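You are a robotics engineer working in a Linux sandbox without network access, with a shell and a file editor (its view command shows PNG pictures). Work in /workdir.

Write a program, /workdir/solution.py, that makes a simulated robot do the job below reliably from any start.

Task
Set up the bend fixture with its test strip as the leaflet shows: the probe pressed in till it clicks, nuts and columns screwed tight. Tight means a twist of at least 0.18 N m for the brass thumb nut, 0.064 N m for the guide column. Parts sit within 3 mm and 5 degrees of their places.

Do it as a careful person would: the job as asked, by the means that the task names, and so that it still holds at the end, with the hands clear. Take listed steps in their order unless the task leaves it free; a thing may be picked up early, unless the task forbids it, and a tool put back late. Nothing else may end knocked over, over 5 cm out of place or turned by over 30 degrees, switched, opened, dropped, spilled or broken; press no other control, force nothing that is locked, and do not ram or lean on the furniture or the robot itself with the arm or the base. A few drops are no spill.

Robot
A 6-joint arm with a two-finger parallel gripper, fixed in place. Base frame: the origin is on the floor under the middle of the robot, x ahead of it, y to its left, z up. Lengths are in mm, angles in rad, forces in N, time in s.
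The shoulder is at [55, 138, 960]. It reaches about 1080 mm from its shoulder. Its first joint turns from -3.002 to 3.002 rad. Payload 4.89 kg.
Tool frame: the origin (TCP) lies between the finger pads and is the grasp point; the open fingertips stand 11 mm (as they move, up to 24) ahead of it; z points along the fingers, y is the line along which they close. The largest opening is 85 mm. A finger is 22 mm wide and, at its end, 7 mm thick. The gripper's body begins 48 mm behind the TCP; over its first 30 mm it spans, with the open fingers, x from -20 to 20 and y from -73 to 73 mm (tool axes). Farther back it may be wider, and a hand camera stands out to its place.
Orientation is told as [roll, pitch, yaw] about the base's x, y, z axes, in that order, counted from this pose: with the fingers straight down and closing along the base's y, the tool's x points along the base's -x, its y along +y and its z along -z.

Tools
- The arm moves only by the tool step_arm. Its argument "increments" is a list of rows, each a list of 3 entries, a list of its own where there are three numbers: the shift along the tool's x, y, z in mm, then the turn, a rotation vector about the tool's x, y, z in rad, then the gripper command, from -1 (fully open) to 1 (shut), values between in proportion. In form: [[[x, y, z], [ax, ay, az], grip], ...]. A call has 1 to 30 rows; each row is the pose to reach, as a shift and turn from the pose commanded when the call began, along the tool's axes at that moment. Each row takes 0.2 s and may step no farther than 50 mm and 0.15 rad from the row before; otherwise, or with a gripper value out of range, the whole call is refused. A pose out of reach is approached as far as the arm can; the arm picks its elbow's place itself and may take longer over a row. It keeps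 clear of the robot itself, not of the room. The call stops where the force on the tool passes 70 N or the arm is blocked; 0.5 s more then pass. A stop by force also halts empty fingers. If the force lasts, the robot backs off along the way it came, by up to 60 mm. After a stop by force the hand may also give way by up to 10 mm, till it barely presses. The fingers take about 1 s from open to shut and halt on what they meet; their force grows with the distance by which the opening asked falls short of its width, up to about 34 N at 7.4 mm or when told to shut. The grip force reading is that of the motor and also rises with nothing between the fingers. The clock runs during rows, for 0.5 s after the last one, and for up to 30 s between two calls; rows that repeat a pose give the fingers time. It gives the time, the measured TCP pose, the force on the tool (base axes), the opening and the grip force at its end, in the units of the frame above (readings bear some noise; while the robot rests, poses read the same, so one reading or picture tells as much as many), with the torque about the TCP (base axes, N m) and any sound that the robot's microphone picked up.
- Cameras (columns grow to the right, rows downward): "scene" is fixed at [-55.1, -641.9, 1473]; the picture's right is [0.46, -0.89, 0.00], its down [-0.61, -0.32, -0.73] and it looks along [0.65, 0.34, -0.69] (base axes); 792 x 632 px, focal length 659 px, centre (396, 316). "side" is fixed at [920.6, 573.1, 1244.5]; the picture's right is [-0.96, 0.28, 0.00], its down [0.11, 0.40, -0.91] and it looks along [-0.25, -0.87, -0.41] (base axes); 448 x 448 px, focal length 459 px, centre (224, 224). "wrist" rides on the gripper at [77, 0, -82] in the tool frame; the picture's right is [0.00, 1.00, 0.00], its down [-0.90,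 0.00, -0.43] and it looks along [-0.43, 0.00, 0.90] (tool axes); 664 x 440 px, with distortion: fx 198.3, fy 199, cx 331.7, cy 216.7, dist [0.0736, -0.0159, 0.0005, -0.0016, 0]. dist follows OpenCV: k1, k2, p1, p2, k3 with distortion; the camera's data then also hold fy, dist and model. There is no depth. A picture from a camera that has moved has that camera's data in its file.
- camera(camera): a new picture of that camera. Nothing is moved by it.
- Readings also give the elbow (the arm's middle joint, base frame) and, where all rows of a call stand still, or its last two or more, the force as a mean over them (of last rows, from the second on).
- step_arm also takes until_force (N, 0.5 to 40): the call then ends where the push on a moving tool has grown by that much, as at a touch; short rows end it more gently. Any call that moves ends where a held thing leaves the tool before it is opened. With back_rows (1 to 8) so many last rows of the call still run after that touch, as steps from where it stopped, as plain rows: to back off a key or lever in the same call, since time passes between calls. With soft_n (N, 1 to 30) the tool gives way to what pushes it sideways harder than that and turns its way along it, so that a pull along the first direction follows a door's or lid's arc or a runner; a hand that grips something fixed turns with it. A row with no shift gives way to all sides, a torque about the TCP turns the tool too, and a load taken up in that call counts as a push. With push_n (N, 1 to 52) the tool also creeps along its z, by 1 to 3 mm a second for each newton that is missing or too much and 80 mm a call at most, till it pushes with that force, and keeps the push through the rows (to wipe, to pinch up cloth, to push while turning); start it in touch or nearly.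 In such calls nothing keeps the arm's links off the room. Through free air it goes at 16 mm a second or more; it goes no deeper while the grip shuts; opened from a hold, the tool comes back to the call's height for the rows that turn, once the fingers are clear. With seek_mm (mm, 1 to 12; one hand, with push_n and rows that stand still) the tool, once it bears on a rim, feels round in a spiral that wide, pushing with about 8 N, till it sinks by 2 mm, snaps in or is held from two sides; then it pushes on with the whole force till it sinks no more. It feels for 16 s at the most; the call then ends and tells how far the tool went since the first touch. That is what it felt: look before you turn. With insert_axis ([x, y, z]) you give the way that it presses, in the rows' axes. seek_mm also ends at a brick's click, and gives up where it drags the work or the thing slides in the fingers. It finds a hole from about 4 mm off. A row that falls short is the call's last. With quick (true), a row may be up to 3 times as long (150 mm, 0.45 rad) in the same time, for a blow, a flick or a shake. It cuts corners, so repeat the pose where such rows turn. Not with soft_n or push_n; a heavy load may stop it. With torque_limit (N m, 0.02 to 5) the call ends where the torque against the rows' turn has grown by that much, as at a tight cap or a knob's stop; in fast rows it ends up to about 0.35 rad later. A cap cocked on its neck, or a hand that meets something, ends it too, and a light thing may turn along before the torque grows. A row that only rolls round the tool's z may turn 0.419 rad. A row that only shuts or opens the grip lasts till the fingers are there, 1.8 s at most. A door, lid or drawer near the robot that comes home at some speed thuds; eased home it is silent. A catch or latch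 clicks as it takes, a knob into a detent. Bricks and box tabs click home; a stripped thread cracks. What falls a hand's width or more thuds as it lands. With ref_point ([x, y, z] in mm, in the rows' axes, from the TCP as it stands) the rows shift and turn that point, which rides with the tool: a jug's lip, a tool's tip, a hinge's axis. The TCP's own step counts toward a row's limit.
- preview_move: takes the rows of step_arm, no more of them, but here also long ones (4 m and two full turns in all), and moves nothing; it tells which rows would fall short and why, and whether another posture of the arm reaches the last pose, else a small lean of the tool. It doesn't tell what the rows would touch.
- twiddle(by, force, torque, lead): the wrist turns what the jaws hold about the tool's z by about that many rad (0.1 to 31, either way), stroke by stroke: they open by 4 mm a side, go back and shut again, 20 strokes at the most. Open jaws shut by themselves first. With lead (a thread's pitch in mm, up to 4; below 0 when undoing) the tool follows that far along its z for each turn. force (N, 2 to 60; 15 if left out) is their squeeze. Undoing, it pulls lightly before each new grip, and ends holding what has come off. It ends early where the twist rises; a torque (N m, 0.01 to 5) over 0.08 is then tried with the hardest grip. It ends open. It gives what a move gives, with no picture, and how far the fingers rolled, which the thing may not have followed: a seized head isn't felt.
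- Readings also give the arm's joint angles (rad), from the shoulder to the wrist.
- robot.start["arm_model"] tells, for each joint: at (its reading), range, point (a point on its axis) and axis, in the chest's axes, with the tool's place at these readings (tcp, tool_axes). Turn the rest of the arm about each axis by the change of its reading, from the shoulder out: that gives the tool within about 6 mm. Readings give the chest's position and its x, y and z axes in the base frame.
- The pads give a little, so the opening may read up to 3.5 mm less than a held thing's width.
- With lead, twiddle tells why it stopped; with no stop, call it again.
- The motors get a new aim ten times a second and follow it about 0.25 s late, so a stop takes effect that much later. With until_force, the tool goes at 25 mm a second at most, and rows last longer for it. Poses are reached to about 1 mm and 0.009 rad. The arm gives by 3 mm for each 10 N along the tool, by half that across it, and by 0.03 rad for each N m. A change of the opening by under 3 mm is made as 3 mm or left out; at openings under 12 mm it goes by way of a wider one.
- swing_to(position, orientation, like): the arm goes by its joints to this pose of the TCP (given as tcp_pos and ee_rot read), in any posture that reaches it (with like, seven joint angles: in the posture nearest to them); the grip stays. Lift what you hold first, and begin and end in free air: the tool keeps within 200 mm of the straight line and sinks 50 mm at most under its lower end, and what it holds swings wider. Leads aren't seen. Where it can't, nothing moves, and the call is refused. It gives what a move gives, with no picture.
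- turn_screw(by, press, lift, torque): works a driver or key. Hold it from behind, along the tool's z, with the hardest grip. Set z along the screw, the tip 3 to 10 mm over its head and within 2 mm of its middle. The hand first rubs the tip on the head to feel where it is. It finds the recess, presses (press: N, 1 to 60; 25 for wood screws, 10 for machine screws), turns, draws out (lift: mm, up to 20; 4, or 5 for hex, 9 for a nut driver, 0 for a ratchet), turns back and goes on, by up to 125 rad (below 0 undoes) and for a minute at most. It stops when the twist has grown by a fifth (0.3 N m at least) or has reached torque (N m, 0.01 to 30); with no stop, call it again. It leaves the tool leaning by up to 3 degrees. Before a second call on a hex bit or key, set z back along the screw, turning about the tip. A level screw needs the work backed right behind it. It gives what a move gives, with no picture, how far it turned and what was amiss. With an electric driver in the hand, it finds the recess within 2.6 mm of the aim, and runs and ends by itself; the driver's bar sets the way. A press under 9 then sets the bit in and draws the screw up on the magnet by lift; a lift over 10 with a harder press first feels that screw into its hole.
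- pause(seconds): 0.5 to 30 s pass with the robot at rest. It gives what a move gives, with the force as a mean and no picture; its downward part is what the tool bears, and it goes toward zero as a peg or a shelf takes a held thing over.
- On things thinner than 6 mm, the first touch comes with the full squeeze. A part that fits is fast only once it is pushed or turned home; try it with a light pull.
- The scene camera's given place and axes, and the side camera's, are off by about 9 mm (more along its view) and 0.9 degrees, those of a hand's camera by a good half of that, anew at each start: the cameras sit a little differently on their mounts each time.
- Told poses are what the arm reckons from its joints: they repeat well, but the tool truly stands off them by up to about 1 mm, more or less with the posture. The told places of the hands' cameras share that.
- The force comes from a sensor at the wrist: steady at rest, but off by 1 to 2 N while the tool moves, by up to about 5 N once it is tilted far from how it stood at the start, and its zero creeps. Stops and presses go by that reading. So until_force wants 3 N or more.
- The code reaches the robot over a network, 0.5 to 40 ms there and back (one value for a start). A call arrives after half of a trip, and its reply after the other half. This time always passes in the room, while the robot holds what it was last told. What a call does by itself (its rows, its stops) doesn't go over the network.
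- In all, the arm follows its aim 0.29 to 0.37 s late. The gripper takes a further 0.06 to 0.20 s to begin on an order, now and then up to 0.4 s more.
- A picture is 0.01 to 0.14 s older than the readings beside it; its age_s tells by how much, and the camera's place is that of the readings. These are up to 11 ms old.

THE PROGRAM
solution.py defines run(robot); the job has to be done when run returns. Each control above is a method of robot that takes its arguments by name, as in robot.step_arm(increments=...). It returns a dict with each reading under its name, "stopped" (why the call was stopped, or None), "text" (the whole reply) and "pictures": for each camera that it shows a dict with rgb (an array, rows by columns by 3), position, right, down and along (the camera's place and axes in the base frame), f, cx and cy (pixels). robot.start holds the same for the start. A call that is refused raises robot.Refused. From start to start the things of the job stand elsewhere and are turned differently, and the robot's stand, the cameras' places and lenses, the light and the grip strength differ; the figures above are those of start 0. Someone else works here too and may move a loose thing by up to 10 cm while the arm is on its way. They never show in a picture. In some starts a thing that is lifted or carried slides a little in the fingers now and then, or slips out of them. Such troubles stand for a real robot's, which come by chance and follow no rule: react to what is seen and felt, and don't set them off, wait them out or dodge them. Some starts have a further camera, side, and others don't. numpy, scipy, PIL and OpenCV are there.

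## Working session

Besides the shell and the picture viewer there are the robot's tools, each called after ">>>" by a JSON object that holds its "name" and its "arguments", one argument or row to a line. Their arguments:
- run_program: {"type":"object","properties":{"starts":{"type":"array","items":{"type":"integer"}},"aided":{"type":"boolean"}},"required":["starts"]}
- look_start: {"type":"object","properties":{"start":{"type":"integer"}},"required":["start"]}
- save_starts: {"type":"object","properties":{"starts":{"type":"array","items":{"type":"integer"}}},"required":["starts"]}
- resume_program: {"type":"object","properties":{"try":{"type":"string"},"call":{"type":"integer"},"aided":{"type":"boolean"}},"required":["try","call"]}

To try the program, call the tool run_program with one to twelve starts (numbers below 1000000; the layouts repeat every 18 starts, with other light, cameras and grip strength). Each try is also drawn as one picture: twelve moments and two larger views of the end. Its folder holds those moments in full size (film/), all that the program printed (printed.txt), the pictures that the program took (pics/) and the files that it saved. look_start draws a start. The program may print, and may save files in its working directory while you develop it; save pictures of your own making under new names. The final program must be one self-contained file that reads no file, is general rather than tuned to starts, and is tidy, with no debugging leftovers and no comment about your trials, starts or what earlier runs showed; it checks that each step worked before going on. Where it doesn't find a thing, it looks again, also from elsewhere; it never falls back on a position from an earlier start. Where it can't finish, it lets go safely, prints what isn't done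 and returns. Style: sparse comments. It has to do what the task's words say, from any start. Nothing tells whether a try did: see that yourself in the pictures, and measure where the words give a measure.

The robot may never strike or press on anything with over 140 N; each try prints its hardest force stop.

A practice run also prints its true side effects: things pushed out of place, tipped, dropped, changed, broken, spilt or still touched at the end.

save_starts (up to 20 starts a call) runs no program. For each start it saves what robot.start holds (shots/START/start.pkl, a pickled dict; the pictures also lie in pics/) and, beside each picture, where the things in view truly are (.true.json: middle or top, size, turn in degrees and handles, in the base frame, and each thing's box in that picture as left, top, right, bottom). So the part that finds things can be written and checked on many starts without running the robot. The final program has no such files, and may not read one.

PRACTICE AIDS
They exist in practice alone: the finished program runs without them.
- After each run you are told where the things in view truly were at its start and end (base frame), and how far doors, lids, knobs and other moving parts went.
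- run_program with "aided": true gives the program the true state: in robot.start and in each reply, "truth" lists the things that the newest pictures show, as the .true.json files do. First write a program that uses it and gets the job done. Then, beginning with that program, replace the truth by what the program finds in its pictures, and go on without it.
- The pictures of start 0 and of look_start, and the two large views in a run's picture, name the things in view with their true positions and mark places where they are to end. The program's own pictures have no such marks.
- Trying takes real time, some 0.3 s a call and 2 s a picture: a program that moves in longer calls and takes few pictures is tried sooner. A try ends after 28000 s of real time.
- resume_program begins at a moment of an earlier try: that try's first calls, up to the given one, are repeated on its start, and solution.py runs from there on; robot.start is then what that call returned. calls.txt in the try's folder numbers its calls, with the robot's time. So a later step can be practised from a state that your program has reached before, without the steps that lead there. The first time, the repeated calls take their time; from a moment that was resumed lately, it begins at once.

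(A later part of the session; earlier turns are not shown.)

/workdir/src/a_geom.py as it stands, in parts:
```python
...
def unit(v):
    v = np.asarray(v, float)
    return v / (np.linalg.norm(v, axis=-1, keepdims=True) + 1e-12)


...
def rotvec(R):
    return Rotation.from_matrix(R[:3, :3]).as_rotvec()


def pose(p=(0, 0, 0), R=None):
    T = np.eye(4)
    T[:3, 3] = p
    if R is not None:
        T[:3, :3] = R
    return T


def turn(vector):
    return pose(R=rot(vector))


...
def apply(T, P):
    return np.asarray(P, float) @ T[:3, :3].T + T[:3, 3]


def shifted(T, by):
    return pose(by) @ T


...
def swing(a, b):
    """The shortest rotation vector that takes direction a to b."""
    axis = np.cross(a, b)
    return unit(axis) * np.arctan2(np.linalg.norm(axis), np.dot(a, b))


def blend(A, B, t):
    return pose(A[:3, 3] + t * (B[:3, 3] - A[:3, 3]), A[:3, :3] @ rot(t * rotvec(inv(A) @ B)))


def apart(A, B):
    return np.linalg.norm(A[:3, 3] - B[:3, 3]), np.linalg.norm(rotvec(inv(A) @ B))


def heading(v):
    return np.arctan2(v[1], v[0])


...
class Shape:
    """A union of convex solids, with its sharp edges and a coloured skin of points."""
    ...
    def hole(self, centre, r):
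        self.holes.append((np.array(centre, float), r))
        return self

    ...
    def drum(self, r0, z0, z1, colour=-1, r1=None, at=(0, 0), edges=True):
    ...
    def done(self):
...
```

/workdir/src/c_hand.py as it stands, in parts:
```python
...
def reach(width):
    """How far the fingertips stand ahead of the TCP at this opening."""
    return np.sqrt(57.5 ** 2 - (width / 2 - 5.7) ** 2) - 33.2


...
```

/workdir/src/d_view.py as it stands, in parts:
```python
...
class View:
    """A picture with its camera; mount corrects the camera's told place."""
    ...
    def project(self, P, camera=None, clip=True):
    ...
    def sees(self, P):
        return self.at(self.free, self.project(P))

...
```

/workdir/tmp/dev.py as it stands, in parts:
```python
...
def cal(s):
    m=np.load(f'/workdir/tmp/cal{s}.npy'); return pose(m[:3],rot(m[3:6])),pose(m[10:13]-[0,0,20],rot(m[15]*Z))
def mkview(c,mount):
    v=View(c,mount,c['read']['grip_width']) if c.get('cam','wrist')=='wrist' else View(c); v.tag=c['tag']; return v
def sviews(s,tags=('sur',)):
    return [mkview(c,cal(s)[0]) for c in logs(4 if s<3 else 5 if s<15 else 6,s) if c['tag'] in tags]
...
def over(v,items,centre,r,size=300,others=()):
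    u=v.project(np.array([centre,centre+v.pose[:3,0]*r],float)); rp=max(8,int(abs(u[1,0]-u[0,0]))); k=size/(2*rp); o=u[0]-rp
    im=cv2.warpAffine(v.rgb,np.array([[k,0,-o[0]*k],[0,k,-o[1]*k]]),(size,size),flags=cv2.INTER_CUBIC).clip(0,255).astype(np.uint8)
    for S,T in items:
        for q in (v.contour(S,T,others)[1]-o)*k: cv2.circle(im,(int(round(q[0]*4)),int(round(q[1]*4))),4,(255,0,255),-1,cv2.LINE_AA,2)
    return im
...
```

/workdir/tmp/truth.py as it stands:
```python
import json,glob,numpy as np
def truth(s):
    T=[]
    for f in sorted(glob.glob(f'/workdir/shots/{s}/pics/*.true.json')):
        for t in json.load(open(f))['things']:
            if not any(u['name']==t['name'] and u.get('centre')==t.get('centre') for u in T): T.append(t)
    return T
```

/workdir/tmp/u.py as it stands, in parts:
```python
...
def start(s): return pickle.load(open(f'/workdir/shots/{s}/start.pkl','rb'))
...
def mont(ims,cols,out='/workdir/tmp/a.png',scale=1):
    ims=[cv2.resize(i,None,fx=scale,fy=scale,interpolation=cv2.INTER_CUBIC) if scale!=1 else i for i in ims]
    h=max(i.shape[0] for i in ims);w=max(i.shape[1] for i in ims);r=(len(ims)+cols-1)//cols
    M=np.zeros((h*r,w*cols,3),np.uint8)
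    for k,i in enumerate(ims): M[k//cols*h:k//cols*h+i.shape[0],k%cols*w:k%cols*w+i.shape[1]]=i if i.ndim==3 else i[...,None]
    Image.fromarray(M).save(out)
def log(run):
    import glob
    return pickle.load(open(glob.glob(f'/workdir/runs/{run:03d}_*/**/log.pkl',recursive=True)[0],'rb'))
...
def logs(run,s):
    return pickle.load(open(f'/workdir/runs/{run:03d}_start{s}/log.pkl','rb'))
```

View /workdir/tmp/a.png

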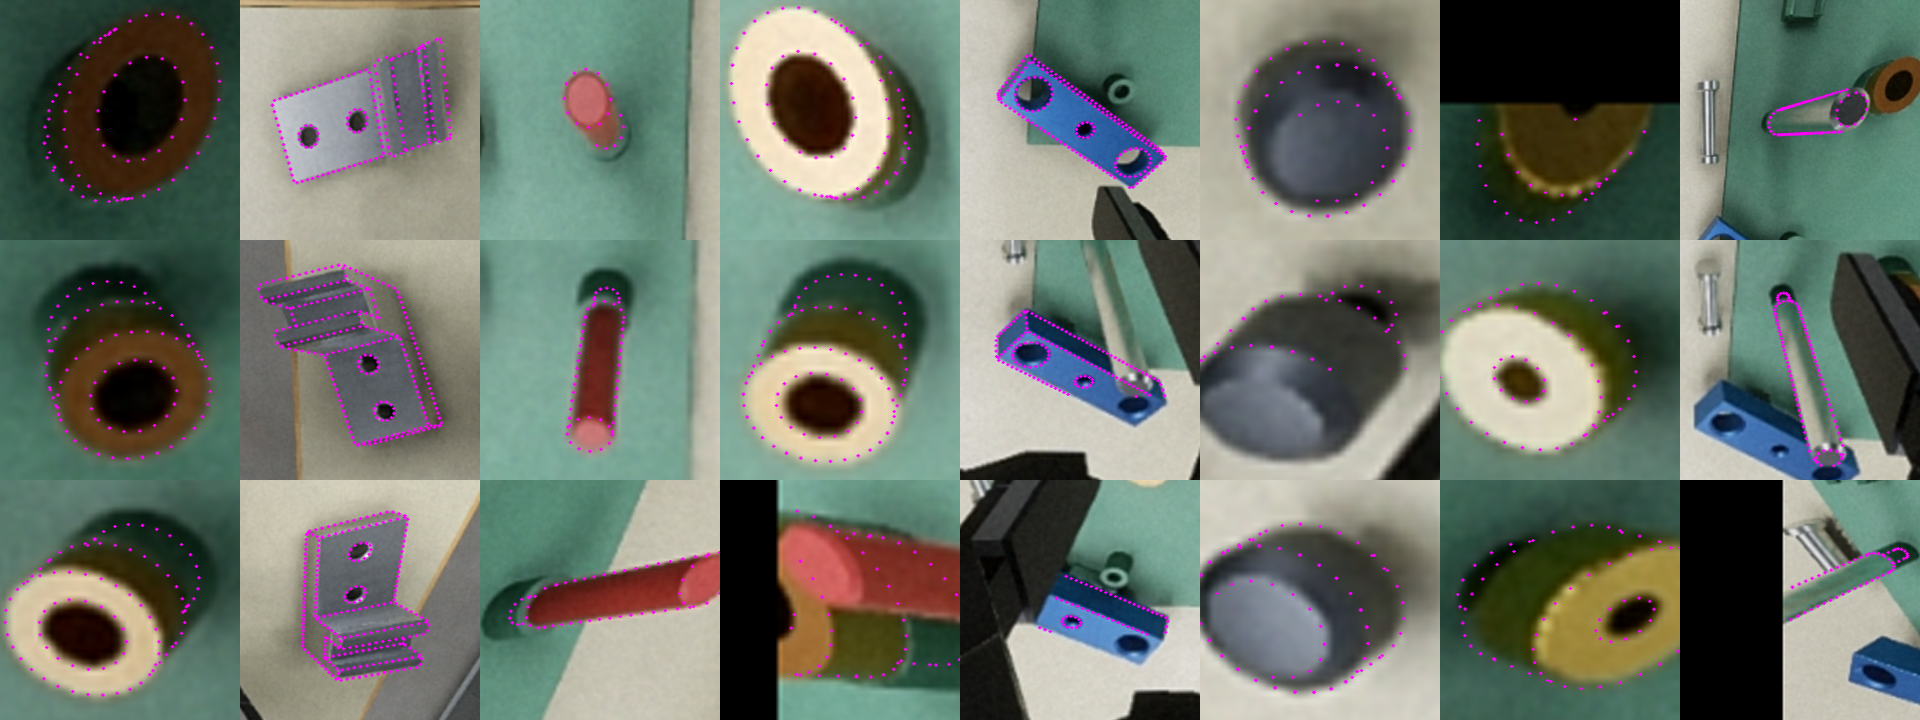

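View /workdir/tmp/b.png

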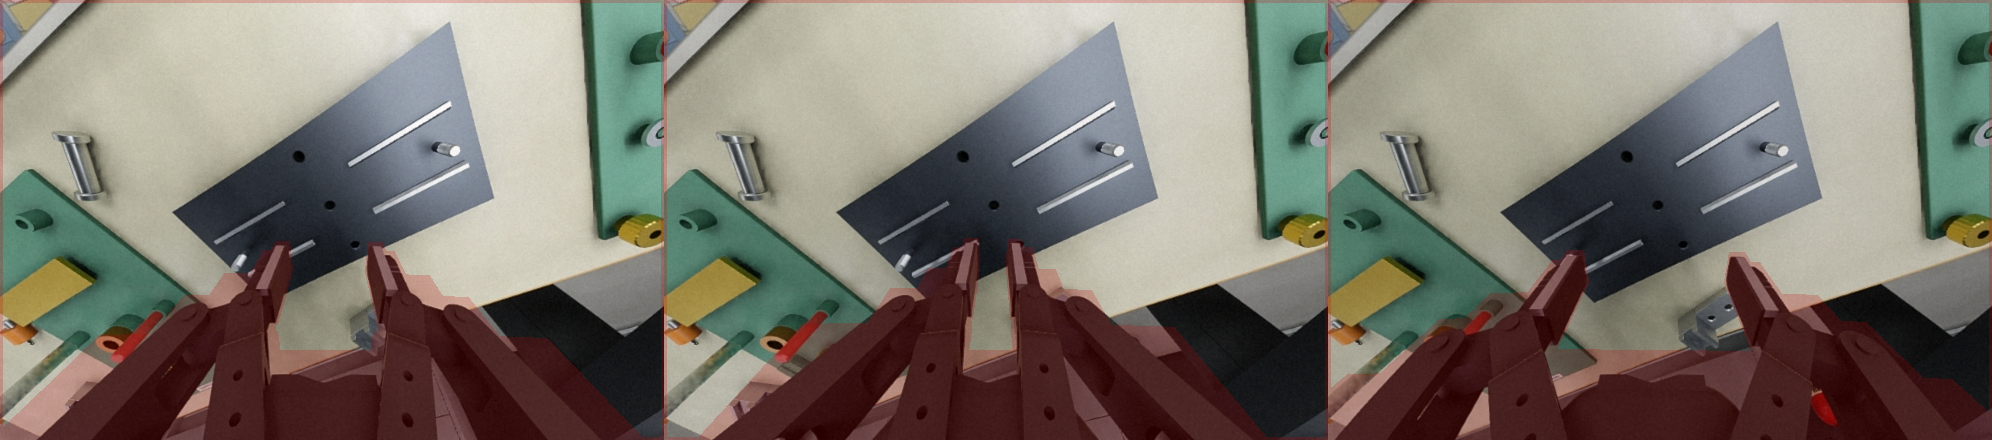

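```bash
cd /workdir
cat > src/e_arm.py <<'E'

# ---------------------------------------------------------------- the arm

class Kinematics:
    """Closed-form inverse kinematics for the elbow-up posture, with the lengths of the told model."""

    def __init__(self, start):
        model = start["arm_model"]
        chest = pose(start["chest position"], np.array(start["chest axes"]).T)
        P, across = apply(chest, model["point"]), chest[:3, :3] @ model["axis"][1]
        flat = P - np.outer((P - P[0]) @ across, across)
        self.base, self.offset = P[0], (P[6] - P[0]) @ across
        self.upper, self.fore, self.wrist = (np.linalg.norm(flat[j] - flat[i]) for i, j in ((1, 3), (3, 4), (4, 6)))
        self.hand = np.linalg.norm(apply(chest, model["tcp"]) - P[6])
        self.limits = np.delete(np.array(model["range"]), 2, 0)

    def solve(self, T):
        """Joint angles and points along the links for a tool pose, or None out of reach."""
        z = T[:3, 2]
        flange = T[:3, 3] - self.hand * z
        out = np.hypot(*(flange - self.base)[:2])
        if out < self.offset + 60:
            return None
        q1 = heading(flange - self.base) - np.arcsin(self.offset / out)
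        u, n = np.array([np.cos(q1), np.sin(q1), 0]), np.array([-np.sin(q1), np.cos(q1), 0])
        lean = np.arctan2(-z @ u, -z[2])
        w = np.cos(lean) * u - np.sin(lean) * Z
        wrist = flange - self.wrist * w - self.offset * n
        a, b = (wrist - self.base) @ u, (wrist - self.base)[2]
        bend = (a * a + b * b - self.upper ** 2 - self.fore ** 2) / (2 * self.upper * self.fore)
        if abs(bend) > 1:
            return None
        q3 = np.arccos(bend)
        q2 = np.arctan2(a, b) - np.arctan2(self.fore * np.sin(q3), self.upper + self.fore * bend)
        q = np.array([q1, q2, q3, q2 + q3 - lean, np.arccos(np.clip(z @ n, -1, 1)),
                      np.arctan2(w @ T[:3, 1], -w @ T[:3, 0])])
        elbow = self.base + self.upper * (np.sin(q2) * u + np.cos(q2) * Z)
        links = [flange, flange - 0.5 * self.wrist * w]
        links += [wrist + k * n for k in (0, 70, 140)] + [wrist + k * (elbow - wrist) for k in (0.15, 0.3, 0.5, 0.75)]
        return q, np.array(links)

    def within(self, q, margin=0.06):
        return bool(np.all(q > self.limits[:, 0] + margin) and np.all(q < self.limits[:, 1] - margin))

    def path(self, A, B):
        """Poses on a straight line from A to B, rolling the way that the last joint allows."""
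        ends = self.solve(A), self.solve(B)
        tip = swing(A[:3, 2], B[:3, 2])
        roll = rotvec((rot(tip) @ A[:3, :3]).T @ B[:3, :3])[2]

        def between(t, by):
            return pose(A[:3, 3] + t * (B - A)[:3, 3], rot(t * tip) @ A[:3, :3] @ rot(t * by * Z))

        if ends[0] and ends[1]:
            steps = [self.solve(between(t, roll)) for t in np.linspace(0, 1, 7)]
            last = np.unwrap([s[0][5] for s in steps if s])
            roll += 2 * PI * np.round((ends[1][0][5] - last[-1]) / (2 * PI))
        n = int(max(apart(A, B)[0] / 22, np.hypot(np.linalg.norm(tip), roll) / 0.13)) + 1
        return [between((i + 1) / n, roll) for i in range(n)]


class Arm:
    def __init__(self, robot):
        self.robot = robot
        self.kinematics = Kinematics(robot.start)
        self.mount = np.eye(4)
        self.offsets = []
        self.sounds = ""
        self.read(robot.start)
        self.aim = self.pose
        self.opening = min(85.0, self.width)

    def read(self, reply):
        self.reply = reply
        self.told = pose(reply["tcp_pos"], Rotation.from_euler("xyz", reply["ee_rot"]).as_matrix() @ DOWN)
        self.pose = shifted(self.told, np.mean(self.offsets, 0)) if self.offsets else self.told
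        self.width = reply["grip_width"]
        self.force = np.array(reply.get("mean force", reply["force"]), float)
        self.sounds += str(reply.get("sound", ""))
        return reply

    def look(self):
        """A wrist picture. Its place is the finer reading of the tool's pose, and sets the frame for all."""
        view = View(self.robot.camera(camera="wrist")["pictures"]["wrist"], self.mount, self.width)
        self.offsets.append(view.tool[:3, 3] - self.told[:3, 3])
        self.pose = view.tool
        return view

    def rows(self, poses, **options):
        """Runs through the poses, one a row. True if nothing stopped it."""
        grip = float(np.clip(1 - self.opening / 42.5, -1, 1))
        for i in range(0, len(poses), 30):
            steps = [inv(self.aim) @ T for T in poses[i:i + 30]]
            reply = self.read(self.robot.step_arm(
                increments=[[T[:3, 3].tolist(), rotvec(T).tolist(), grip] for T in steps], **options))
            self.aim = self.aim @ steps[-1]
            if reply["stopped"] or "push_n" in options:
                self.resync()
                return not reply["stopped"]
        return True

    def resync(self):
        self.aim = self.pose

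    def line(self, T, step=20.0, hold=0, **options):
        shift, angle = apart(self.aim, T)
        n = int(max(shift / step, angle / 0.12)) + 1
        return self.rows([blend(self.aim, T, (i + 1) / n) for i in range(n)] + [T] * hold, **options)

    def grip(self, opening):
        self.opening = opening
        self.rows([self.aim])
        return self.width

E
cat > src/y_log.py <<'E'

import pickle, time
np.set_printoptions(suppress=True, linewidth=200, precision=2)
KIND={'bend fixture bed':'bed','support block':'block','thick washer':'washer','support roller':'roller','stop pin':'pin','bronze bush':'bush','brass test strip':'strip','loading head':'head','load pad':'pad','deflection probe':'probe','brass thumb nut':'nut','guide column':'column'}
class Rec:
    def __init__(s,r): s.r=r; s.start=r.start; s.Refused=r.Refused; s.log=[]; s.last=r.start; s.tag=''; s.n=0; s.verbose=False
    def __getattr__(s,name):
        def f(**kw):
            out=getattr(s.r,name)(**kw); s.n+=1
            if name=='camera':
                c=dict(out['pictures'][kw['camera']]); c.update(tag=s.tag,n=s.n,cam=kw['camera'],read={k:v for k,v in s.last.items() if k!='pictures'},truth=out.get('truth')); s.log.append(c); s.truth=out.get('truth')
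            elif name!='preview_move':
                s.last=out
                o={k:v for k,v in kw.items() if k!='increments'}
                extra=[l for l in out['text'].split('\n') if l.split(':')[0] not in('t','tcp_pos','ee_rot','force','mean force','wrist_torque','grip_width','gripper_force','joint angles','elbow','chest position','chest axes') and not l.startswith('joints allow')]
                if o or extra or s.verbose: print(f"  #{s.n} t{out['t']} {name} {o} p{out['tcp_pos']} r{out['ee_rot']} F{out.get('mean force',out['force'])} M{out['wrist_torque']} w{out['grip_width']} g{out['gripper_force']}",' | '.join(extra))
            return out
        return f
    def save(s): pickle.dump(s.log,open('log.pkl','wb'))
def tpose(t):
    k=KIND[t['name']];S=SHAPES[k];R=rot(np.radians(t['yaw'])*Z)
    if k=='roller': R=R@rot(PI/2*X)
    elif t['tilt']>170: R=R@rot(PI*X)
    return pose(t['centre'],R)@pose(-S.centre)
def tool(p,yaw,tilt=0): return pose(p,rot(yaw*Z)@DOWN@rot(tilt*Y))
def travel(A,T,z=900):
    A.resync()
    a=shifted(A.aim,[0,0,max(0,z-A.aim[2,3])]);b=shifted(T,[0,0,max(0,z-T[2,3])]);K=A.kinematics
    A.rows(K.path(A.aim,a)+K.path(a,b)+K.path(b,T)); A.resync()
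def exact(A,T,n=2):
    for i in range(n):
        A.resync(); A.line(shifted(T,[0,0,2*(n-1-i)]))
    A.resync()
def run(robot):
    r=Rec(robot)
    try: main(r)
    finally: r.save()
E
cat > mk.sh <<'E'
#!/bin/bash
cd /workdir; cat src/[a-e]_*.py src/y_log.py $1 > solution.py; python3 -m py_compile solution.py
E
chmod +x mk.sh
cat > tmp/e1.py <<'E'
def main(r):
    A=Arm(r); A.mount=pose([1.68,-.62,-2.84],rot(np.radians([.085,-.04,-.532]))); bed=pose([589.55,-244.53,740.7],rot(np.radians(-134.83)*Z))
    A.look(); print(A.kinematics.solve(A.pose)[0],r.start['joint angles'])
    TT=[(KIND[t['name']],shifted(tpose(t),[-.5,-.5,.7])) for t in r.start['truth']]
    g=lambda k:[T for n,T in TT if n==k][-1]
    sc=r.start['pictures']['scene']
    for k,T,ztip,w,yaw in (('pin',g('pin'),35,12,-.8),('bush',g('bush'),16,30,-.8),('column',bed@pose((365.5,2,9)),87,16,-.8),('head',g('head'),17,36,np.radians(10)),('nut',g('nut'),10,28,.8),('pad',g('pad'),12,26,-.8),('block',g('block'),1.5,40,np.radians(-120))):
        S=SHAPES[k]; r.tag=k
        G=tool(apply(T,[0,0,ztip+reach(w)]),yaw)
        A.opening=w+16
        up=shifted(G,[0,0,45])
        travel(A,shifted(up@pose((-70,0,0)),[0,0,30])); v1=A.look(); travel(A,up,0); v2=A.look()
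        T=fit(S,T,[v1,v2]); print(k,T[:3,3],T[:3,2])
        G=tool(apply(T,[-5 if k=='block' else 0,0,ztip+reach(w)]),yaw)
        exact(A,G); print(A.pose[:3,3]-G[:3,3]); r.verbose=True; A.grip(0); A.line(shifted(G,[0,0,40]),8,hold=2); r.verbose=False; r.tag=k+'held'; A.look()
        travel(A,tool([330,-400,1150],-.8),960)
        p=sc['position']+190*sc['along']; yy=sc['along'] if k=='block' else np.cross(-sc['right'],sc['along'])
        zz=sc['right']; yy=unit(yy)*(1 if k=='block' else -1)
        H=pose(p-zz*25,Rotation.from_matrix(np.array([np.cross(yy,zz),yy,zz]).T).as_matrix())
        if abs(A.kinematics.solve(H)[0][5])>1.6: H=H@turn(PI*Z)
        print(A.kinematics.solve(H)[0])
        travel(A,H,0); r.tag=k+'show'; r.camera(camera='scene')
        if k in('head','block'):
            travel(A,H@turn(PI/2*Z*-np.sign(A.kinematics.solve(H)[0][5])),0); r.camera(camera='scene')
        travel(A,tool([330,-400,1150],-.8),0)
        travel(A,shifted(G,[0,0,30]),960); r.tag=k+'back'; A.look(); exact(A,shifted(G,[0,0,18]))
        A.line(shifted(G,[0,0,-3]),2,until_force=4); A.grip(w+16); A.line(up)
E
./mk.sh tmp/e1.py
```

```text
(no output)
```

>>> {"name": "run_program", "arguments": {
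  "starts": [6],
  "aided": true
}}

```text
start 6: the program ran to its end; ended at 273 s after 149 calls; force stops 0; side effects: none; picture: runs/007_start6/film.png
truly, at the start (base frame, mm): bend fixture bed middle [590.0, -244.0, 763.0], turned -135.0 degrees; support block middle [838.0, 159.0, 755.0], turned 177.0 degrees; thick washer middle [706.0, -21.0, 755.0], turned -135.0 degrees; support roller middle [799.0, -221.0, 749.0], turned 3.0 degrees; stop pin middle [748.0, -64.0, 778.0], turned -135.0 degrees; bronze bush middle [789.0, -23.0, 760.0], turned -135.0 degrees; support block middle [486.0, -108.0, 755.0], turned -120.0 degrees; thick washer middle [368.0, -359.0, 755.0], turned -135.0 degrees; support roller middle [298.0, -542.0, 749.0], turned 49.0 degrees; stop pin middle [410.0, -402.0, 778.0], turned -135.0 degrees; bronze bush middle [369.0, -443.0, 760.0], turned -135.0 degrees; brass test strip middle [865.0, -66.0, 756.0], turned -135.0 degrees; loading head middle [421.0, -588.0, 761.0], turned 100.0 degrees; load pad middle [548.0, -438.0, 752.0], turned -119.0 degrees; deflection probe middle [918.0, 20.0, 750.0], turned -65.0 degrees; brass thumb nut middle [745.0, 18.0, 756.0], turned -135.0 degrees
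truly, at the end (base frame, mm): bend fixture bed middle [590.0, -244.0, 763.0], turned -135.0 degrees; support block middle [838.0, 159.0, 755.0], turned 177.0 degrees; thick washer middle [706.0, -21.0, 755.0], turned -135.0 degrees; support roller middle [799.0, -221.0, 749.0], turned 3.0 degrees; stop pin middle [748.0, -64.0, 778.0], turned -135.0 degrees; bronze bush middle [789.0, -23.0, 760.0], turned -135.0 degrees; support block middle [548.0, -53.0, 755.0], turned -124.0 degrees; thick washer middle [368.0, -359.0, 755.0], turned -135.0 degrees; support roller middle [298.0, -542.0, 749.0], turned 49.0 degrees; stop pin middle [410.0, -401.0, 778.0], turned -135.0 degrees; bronze bush middle [369.0, -443.0, 760.0], turned -135.0 degrees; brass test strip middle [865.0, -66.0, 756.0], turned -135.0 degrees; loading head middle [422.0, -589.0, 761.0], turned 100.0 degrees; load pad middle [548.0, -438.0, 753.0], turned -119.0 degrees; deflection probe middle [918.0, 20.0, 750.0], turned -65.0 degrees; brass thumb nut middle [746.0, 18.0, 756.0], turned -134.0 degrees
 reach, approached as far as the arm can: row 16 (row 16: the arm would meet the robot's body; short by 22.0 mm and 0.122 rad)
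  #104 t188.3 step_arm {'until_force': 4} p[745.2, 17.9, 781.7] r[0.0, 0.0, 0.795] F[-0.2, 0.0, 1.5] M[0.02, -0.07, 0.01] w26.4 g44.0 stopped in row 11: the force on the tool changed by as much as was asked; the commanded pose now lies on the row's line, as far along as the tool got
pad [ 547.74 -438.95  740.85] [-0.04  0.03  1.  ]
[-0.03  0.22  0.29]
  #114 t204.1 step_arm {} p[547.2, -436.9, 776.8] r[0.004, -0.002, -0.797] F[0.04, -0.05, 1.92] M[0.02, 0.01, 0.01] w25.7 g43.5 
  #115 t206.2 step_arm {} p[547.1, -436.9, 816.3] r[0.004, -0.002, -0.797] F[-0.41, -0.04, 0.55] M[0.03, -0.08, -0.02] w25.7 g43.5 
[-2.29 -0.09  2.2   3.68  0.51  0.83]
  #118 t215.2 step_arm {} p[67.1, -437.8, 1294.0] r[1.122, -0.911, -2.44] F[-1.1, -1.4, -3.1] M[-0.24, -0.22, 0.25] w25.7 g43.9 out of reach, approached as far as the arm can: row 16 (row 16: the arm would meet the robot's body; short by 20.0 mm and 0.105 rad)
  #125 t228.9 step_arm {'until_force': 4} p[547.4, -436.9, 776.7] r[0.001, 0.0, -0.801] F[0.4, 0.9, 1.8] M[-0.13, 0.04, 0.0] w25.7 g43.9 stopped in row 11: the force on the tool changed by as much as was asked; the commanded pose now lies on the row's line, as far along as the tool got
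block [ 485.54 -109.09  740.31] [-0.02 -0.    1.  ]
[-0.55  0.31 -0.22]
  #134 t242.0 step_arm {} p[487.7, -103.7, 764.0] r[0.003, 0.002, -2.096] F[-0.25, 0.12, 2.08] M[0.02, 0.0, 0.0] w0.0 g35.4 
  #135 t244.3 step_arm {} p[488.3, -104.3, 804.5] r[0.005, 0.002, -2.096] F[-0.35, 0.48, 1.04] M[-0.01, -0.05, -0.02] w0.0 g35.3 
[-2.29 -0.09  2.2   3.68  0.51 -0.74]
  #138 t254.3 step_arm {} p[67.6, -437.3, 1293.2] r[-1.154, -0.842, 0.019] F[-1.3, -0.1, -3.2] M[-0.4, -0.27, 0.21] w0.0 g35.5 out of reach, approached as far as the arm can: row 16 (row 16: the arm would meet the robot's body; short by 20.0 mm and 0.087 rad)
  #140 t255.4 step_arm {} p[67.0, -437.5, 1292.9] r[-1.147, -0.853, 0.007] F[-1.0, -0.9, -2.7] M[-0.3, -0.23, 0.22] w0.0 g35.4 out of reach, approached as far as the arm can: row 2 (row 2: the arm would meet the robot's body; short by 5.0 mm and 0.105 rad)
  #147 t270.1 step_arm {'until_force': 4} p[488.4, -103.8, 763.9] r[-0.004, -0.005, -2.091] F[0.0, 0.5, 1.6] M[-0.05, 0.01, 0.0] w0.0 g35.2 stopped in row 11: the force on the tool changed by as much as was asked; the commanded pose now lies on the row's line, as far along as the tool got
```

```bash
cd /workdir; grep -v "out of reach" runs/007_start6/printed.txt | cut -c1-170 | head -32; cat > tmp/t2.py <<'E'
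from dev import *
L=logs(7,6)
mont([c['rgb'][100:540,150:660] for c in L if 'show' in c['tag']][:7]+[[c['rgb'] for c in L if c['tag']=='block'][1][:,80:590]],4)
E
python3 tmp/t2.py
```

```text
[-0.37 -0.07  2.08  2.01  1.57 -0.37] [-0.363, -0.045, 0.0, 1.791, 1.745, 1.571, -0.363]
pin [ 410.62 -403.95  748.81] [-0.01  0.02  1.  ]
[ 0.18 -0.58  0.8 ]
  #8 t11.6 step_arm {} p[411.0, -402.8, 808.8] r[0.003, 0.003, -0.801] F[0.52, 0.33, 1.27] M[-0.04, 0.1, 0.03] w11.9 g44.0 
  #9 t13.7 step_arm {} p[410.6, -402.1, 847.8] r[0.002, 0.0, -0.792] F[0.11, -0.18, 0.43] M[0.07, 0.0, -0.02] w11.9 g43.5 
[-2.29 -0.09  2.2   3.68  0.51  0.83]
  #19 t34.3 step_arm {'until_force': 4} p[411.0, -401.5, 808.8] r[0.0, -0.002, -0.801] F[0.1, 0.5, 2.0] M[-0.12, 0.04, 0.0] w11.9 g43.3 stopped in row 11: the force on th
bush [ 368.44 -442.74  747.62] [-0.01 -0.03  1.  ]
[-0.37 -0.49  0.43]
  #28 t45.1 step_arm {} p[368.6, -443.6, 787.6] r[0.004, 0.005, -0.803] F[0.74, 0.25, 2.02] M[0.03, 0.02, 0.01] w30.0 g44.4 
  #29 t47.2 step_arm {} p[369.1, -442.8, 826.9] r[-0.002, -0.004, -0.802] F[-0.1, 0.17, 0.47] M[0.01, -0.04, 0.0] w30.0 g43.8 
[-2.29 -0.09  2.2   3.68  0.51  0.83]
  #39 t68.1 step_arm {'until_force': 4} p[368.8, -443.6, 787.5] r[-0.002, 0.0, -0.799] F[-0.4, 0.7, 1.9] M[-0.03, -0.1, 0.01] w30.0 g44.0 stopped in row 11: the force on 
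column [ 331.37 -505.45  749.55] [-0.   -0.01  1.  ]
[ 0.24 -0.21  0.06]
  #48 t79.2 step_arm {} p[332.3, -505.5, 860.7] r[0.0, 0.005, -0.799] F[0.5, -0.08, 1.36] M[0.04, 0.17, 0.0] w15.5 g44.0 
  #49 t81.2 step_arm {} p[332.3, -505.8, 900.4] r[0.0, 0.005, -0.799] F[0.02, 0.48, -0.67] M[-0.02, 0.02, -0.01] w15.5 g43.7 
[-2.29 -0.09  2.2   3.68  0.51  0.83]
  #59 t101.0 step_arm {'until_force': 4} p[331.8, -505.3, 860.8] r[-0.001, -0.003, -0.803] F[0.4, -0.1, 1.8] M[0.07, 0.05, 0.0] w15.5 g43.9 stopped in row 11: the force o
head [ 420.6  -589.16  746.4 ] [-0.   -0.01  1.  ]
[-0.56  0.38  0.01]
  #68 t112.5 step_arm {} p[420.6, -588.6, 786.4] r[0.0, 0.003, 0.18] F[0.37, -0.29, 1.39] M[0.05, 0.07, 0.02] w36.0 g43.5 
  #69 t114.6 step_arm {} p[421.6, -588.6, 826.3] r[0.0, 0.003, 0.171] F[-0.05, 0.31, -1.79] M[-0.01, 0.02, -0.01] w36.0 g44.2 
[-2.29 -0.09  2.2   3.68  0.51  0.83]
  #81 t138.1 step_arm {'until_force': 4} p[421.2, -588.9, 786.5] r[0.004, -0.004, 0.167] F[0.0, 0.1, -0.6] M[-0.02, 0.0, 0.01] w36.0 g44.0 stopped in row 11: the force on
nut [744.78  17.96 747.75] [-0.03 -0.03  1.  ]
[-0.44  0.57  0.49]
  #91 t156.0 step_arm {} p[744.2, 18.4, 781.9] r[0.0, 0.0, 0.806] F[0.2, 0.61, 1.74] M[-0.11, -0.02, -0.01] w26.4 g43.9 
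  #92 t158.1 step_arm {} p[745.0, 17.8, 820.8] r[0.0, 0.0, 0.806] F[0.38, 0.12, -0.29] M[0.05, 0.09, -0.01] w26.4 g44.4 
[-2.29 -0.09  2.2   3.68  0.51  0.83]
  #104 t188.3 step_arm {'until_force': 4} p[745.2, 17.9, 781.7] r[0.0, 0.0, 0.795] F[-0.2, 0.0, 1.5] M[0.02, -0.07, 0.01] w26.4 g44.0 stopped in row 11: the force on the 
pad [ 547.74 -438.95  740.85] [-0.04  0.03  1.  ]
```

View /workdir/tmp/a.png

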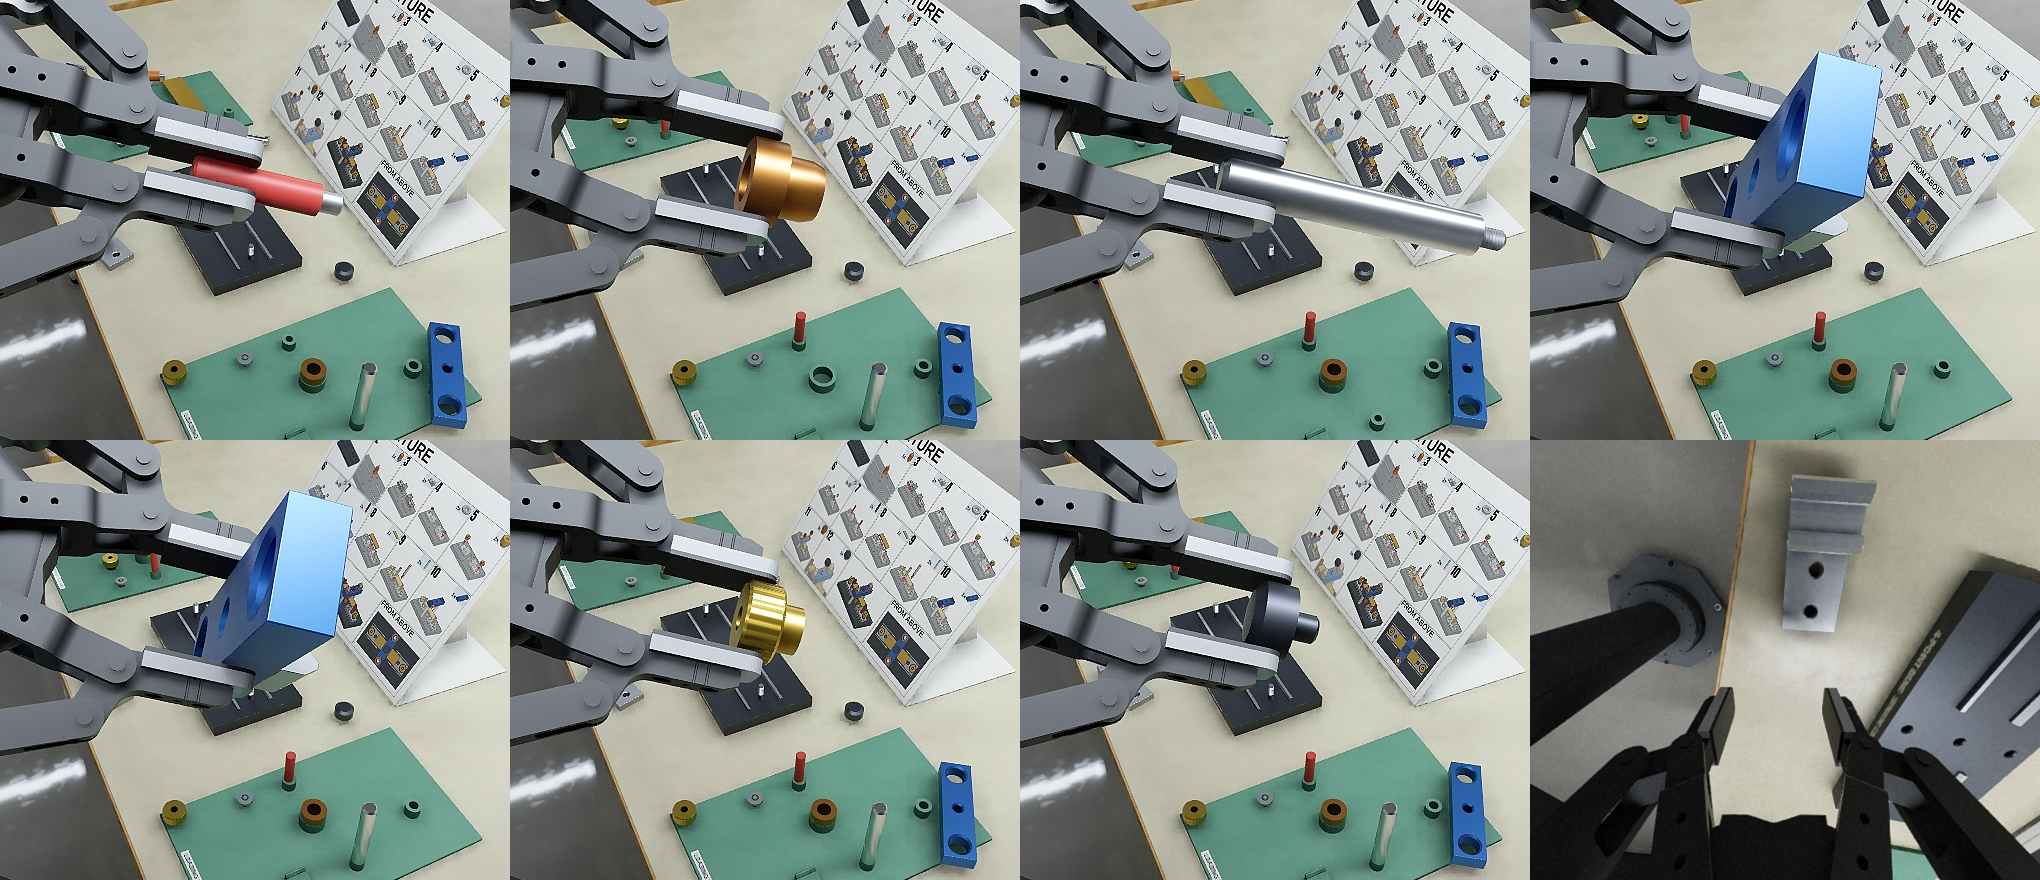

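```bash
cd /workdir; cat > tmp/t3.py <<'E'
from dev import *
L=logs(7,6);mount,bed=cal(6)
SH=dict(SHAPES)
SH['pin']=Shape().drum(4,0,8).drum(6,8,55).done()
SH['bush']=Shape().drum(10.5,0,9,r1=12).drum(12,9,14).drum(15,14,26).hole((0,0,26),8.7).done()
SH['column']=Shape().drum(4,0,9).drum(7.8,9,104).drum(7.8,104,107,r1=6).done()
SH['nut']=Shape().drum(8.5,0,9).drum(13.5,9,21).hole((0,0,21),4.3).done()
SH['pad']=Shape().drum(5,0,10).drum(13,10,22).drum(13,22,25,r1=9).done()
ims=[];ims2=[]
for k,zt,w,c0 in (('pin',35,12,(268,185)),('bush',16,30,(272,180)),('column',87,16,(340,205)),('nut',10,28,(260,185)),('pad',12,26,(262,182))):
    c=[c for c in L if c['tag']==k+'show'][0];v=View(c);S=SH[k]
    H=pose(c['read']['tcp_pos'],Rotation.from_euler('xyz',c['read']['ee_rot']).as_matrix()@DOWN)
    Gi=inv(pose((0,0,zt+reach(w)),DOWN));T=H@Gi
    m=apply(T,S.centre);d=(np.array(c0)+[150,100]-v.project(m))/v.f*((m-v.eye)@v.pose[:3,2]);T=shifted(T,v.pose[:3,:2]@d)
    T=fit(S,T,[v],(10,8,6,4,3,2,2,2),slack=(10,10,10,.02,.02,.02))
    ims.append(over(v,[(S,T)],apply(T,[0,0,12]),22,380))
    v=mkview([c for c in L if c['tag']==k+'held'][0],mount);T=v.tool@Gi;F=fit(S,T,[v],slack=(2,2,2,.03,.03,.03));print(k,(inv(v.tool)@F)[:3,3]-Gi[:3,3],np.degrees(swing(T[:3,2],F[:3,2])))
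    v2=mkview([c for c in L if c['tag']==k+'back'][0],mount);T=v2.tool@Gi;F2=fit(S,T,[v2],slack=(2,2,2,.03,.03,.03));print(k,(inv(v2.tool)@F2)[:3,3]-Gi[:3,3],np.degrees(swing(T[:3,2],F2[:3,2])))
    ims2.append(over(v,[(S,F)],apply(F,S.centre),max(25,S.radius),380))
mont(ims+ims2,5)
ims=[]
for s in (0,1,3,4,7,12,8,17):
    t=[t for t in truth(s) if 'head' in t['name']][0];T=tpose(t);V=[v for v in sviews(s,('sur','cal')) if v.sees(T[:3,3])]
    T=fit(SHAPES['head'],T,sorted(V,key=lambda v:np.linalg.norm(v.eye-T[:3,3]))[:4],(8,6,4,3,2,1))
    v=max(V,key=lambda v:abs(unit(v.eye-T[:3,3])@T[:3,0])**2/np.linalg.norm(v.eye-T[:3,3]))
    ims.append(over(v,[],apply(T,[0,0,10]),55,400))
mont(ims,4,'/workdir/tmp/b.png')
E
python3 tmp/t3.py
```

```text
pin [-0.23 -0.18  0.18] [-0.28 -0.47 -0.  ]
pin [-0.28 -0.17  0.21] [-0.32 -0.55 -0.  ]
bush [ 0.65 -0.21  0.52] [-0.    0.16 -0.  ]
bush [ 0.62 -0.19  0.49] [-0.06  0.2  -0.  ]
column [ 0.12  0.82 -0.44] [ 0.05 -0.77 -0.  ]
column [ 0.05  0.72 -0.36] [-0.01 -0.76 -0.  ]
nut [ 0.92 -0.03  0.8 ] [-0.71  0.73  0.  ]
nut [0.82 0.   1.01] [-0.7   0.87  0.  ]
pad [-1.   -0.14  1.47] [-0.06 -0.01 -0.  ]
pad [-1.03 -0.13  1.51] [ 0.06 -0.07 -0.  ]
```

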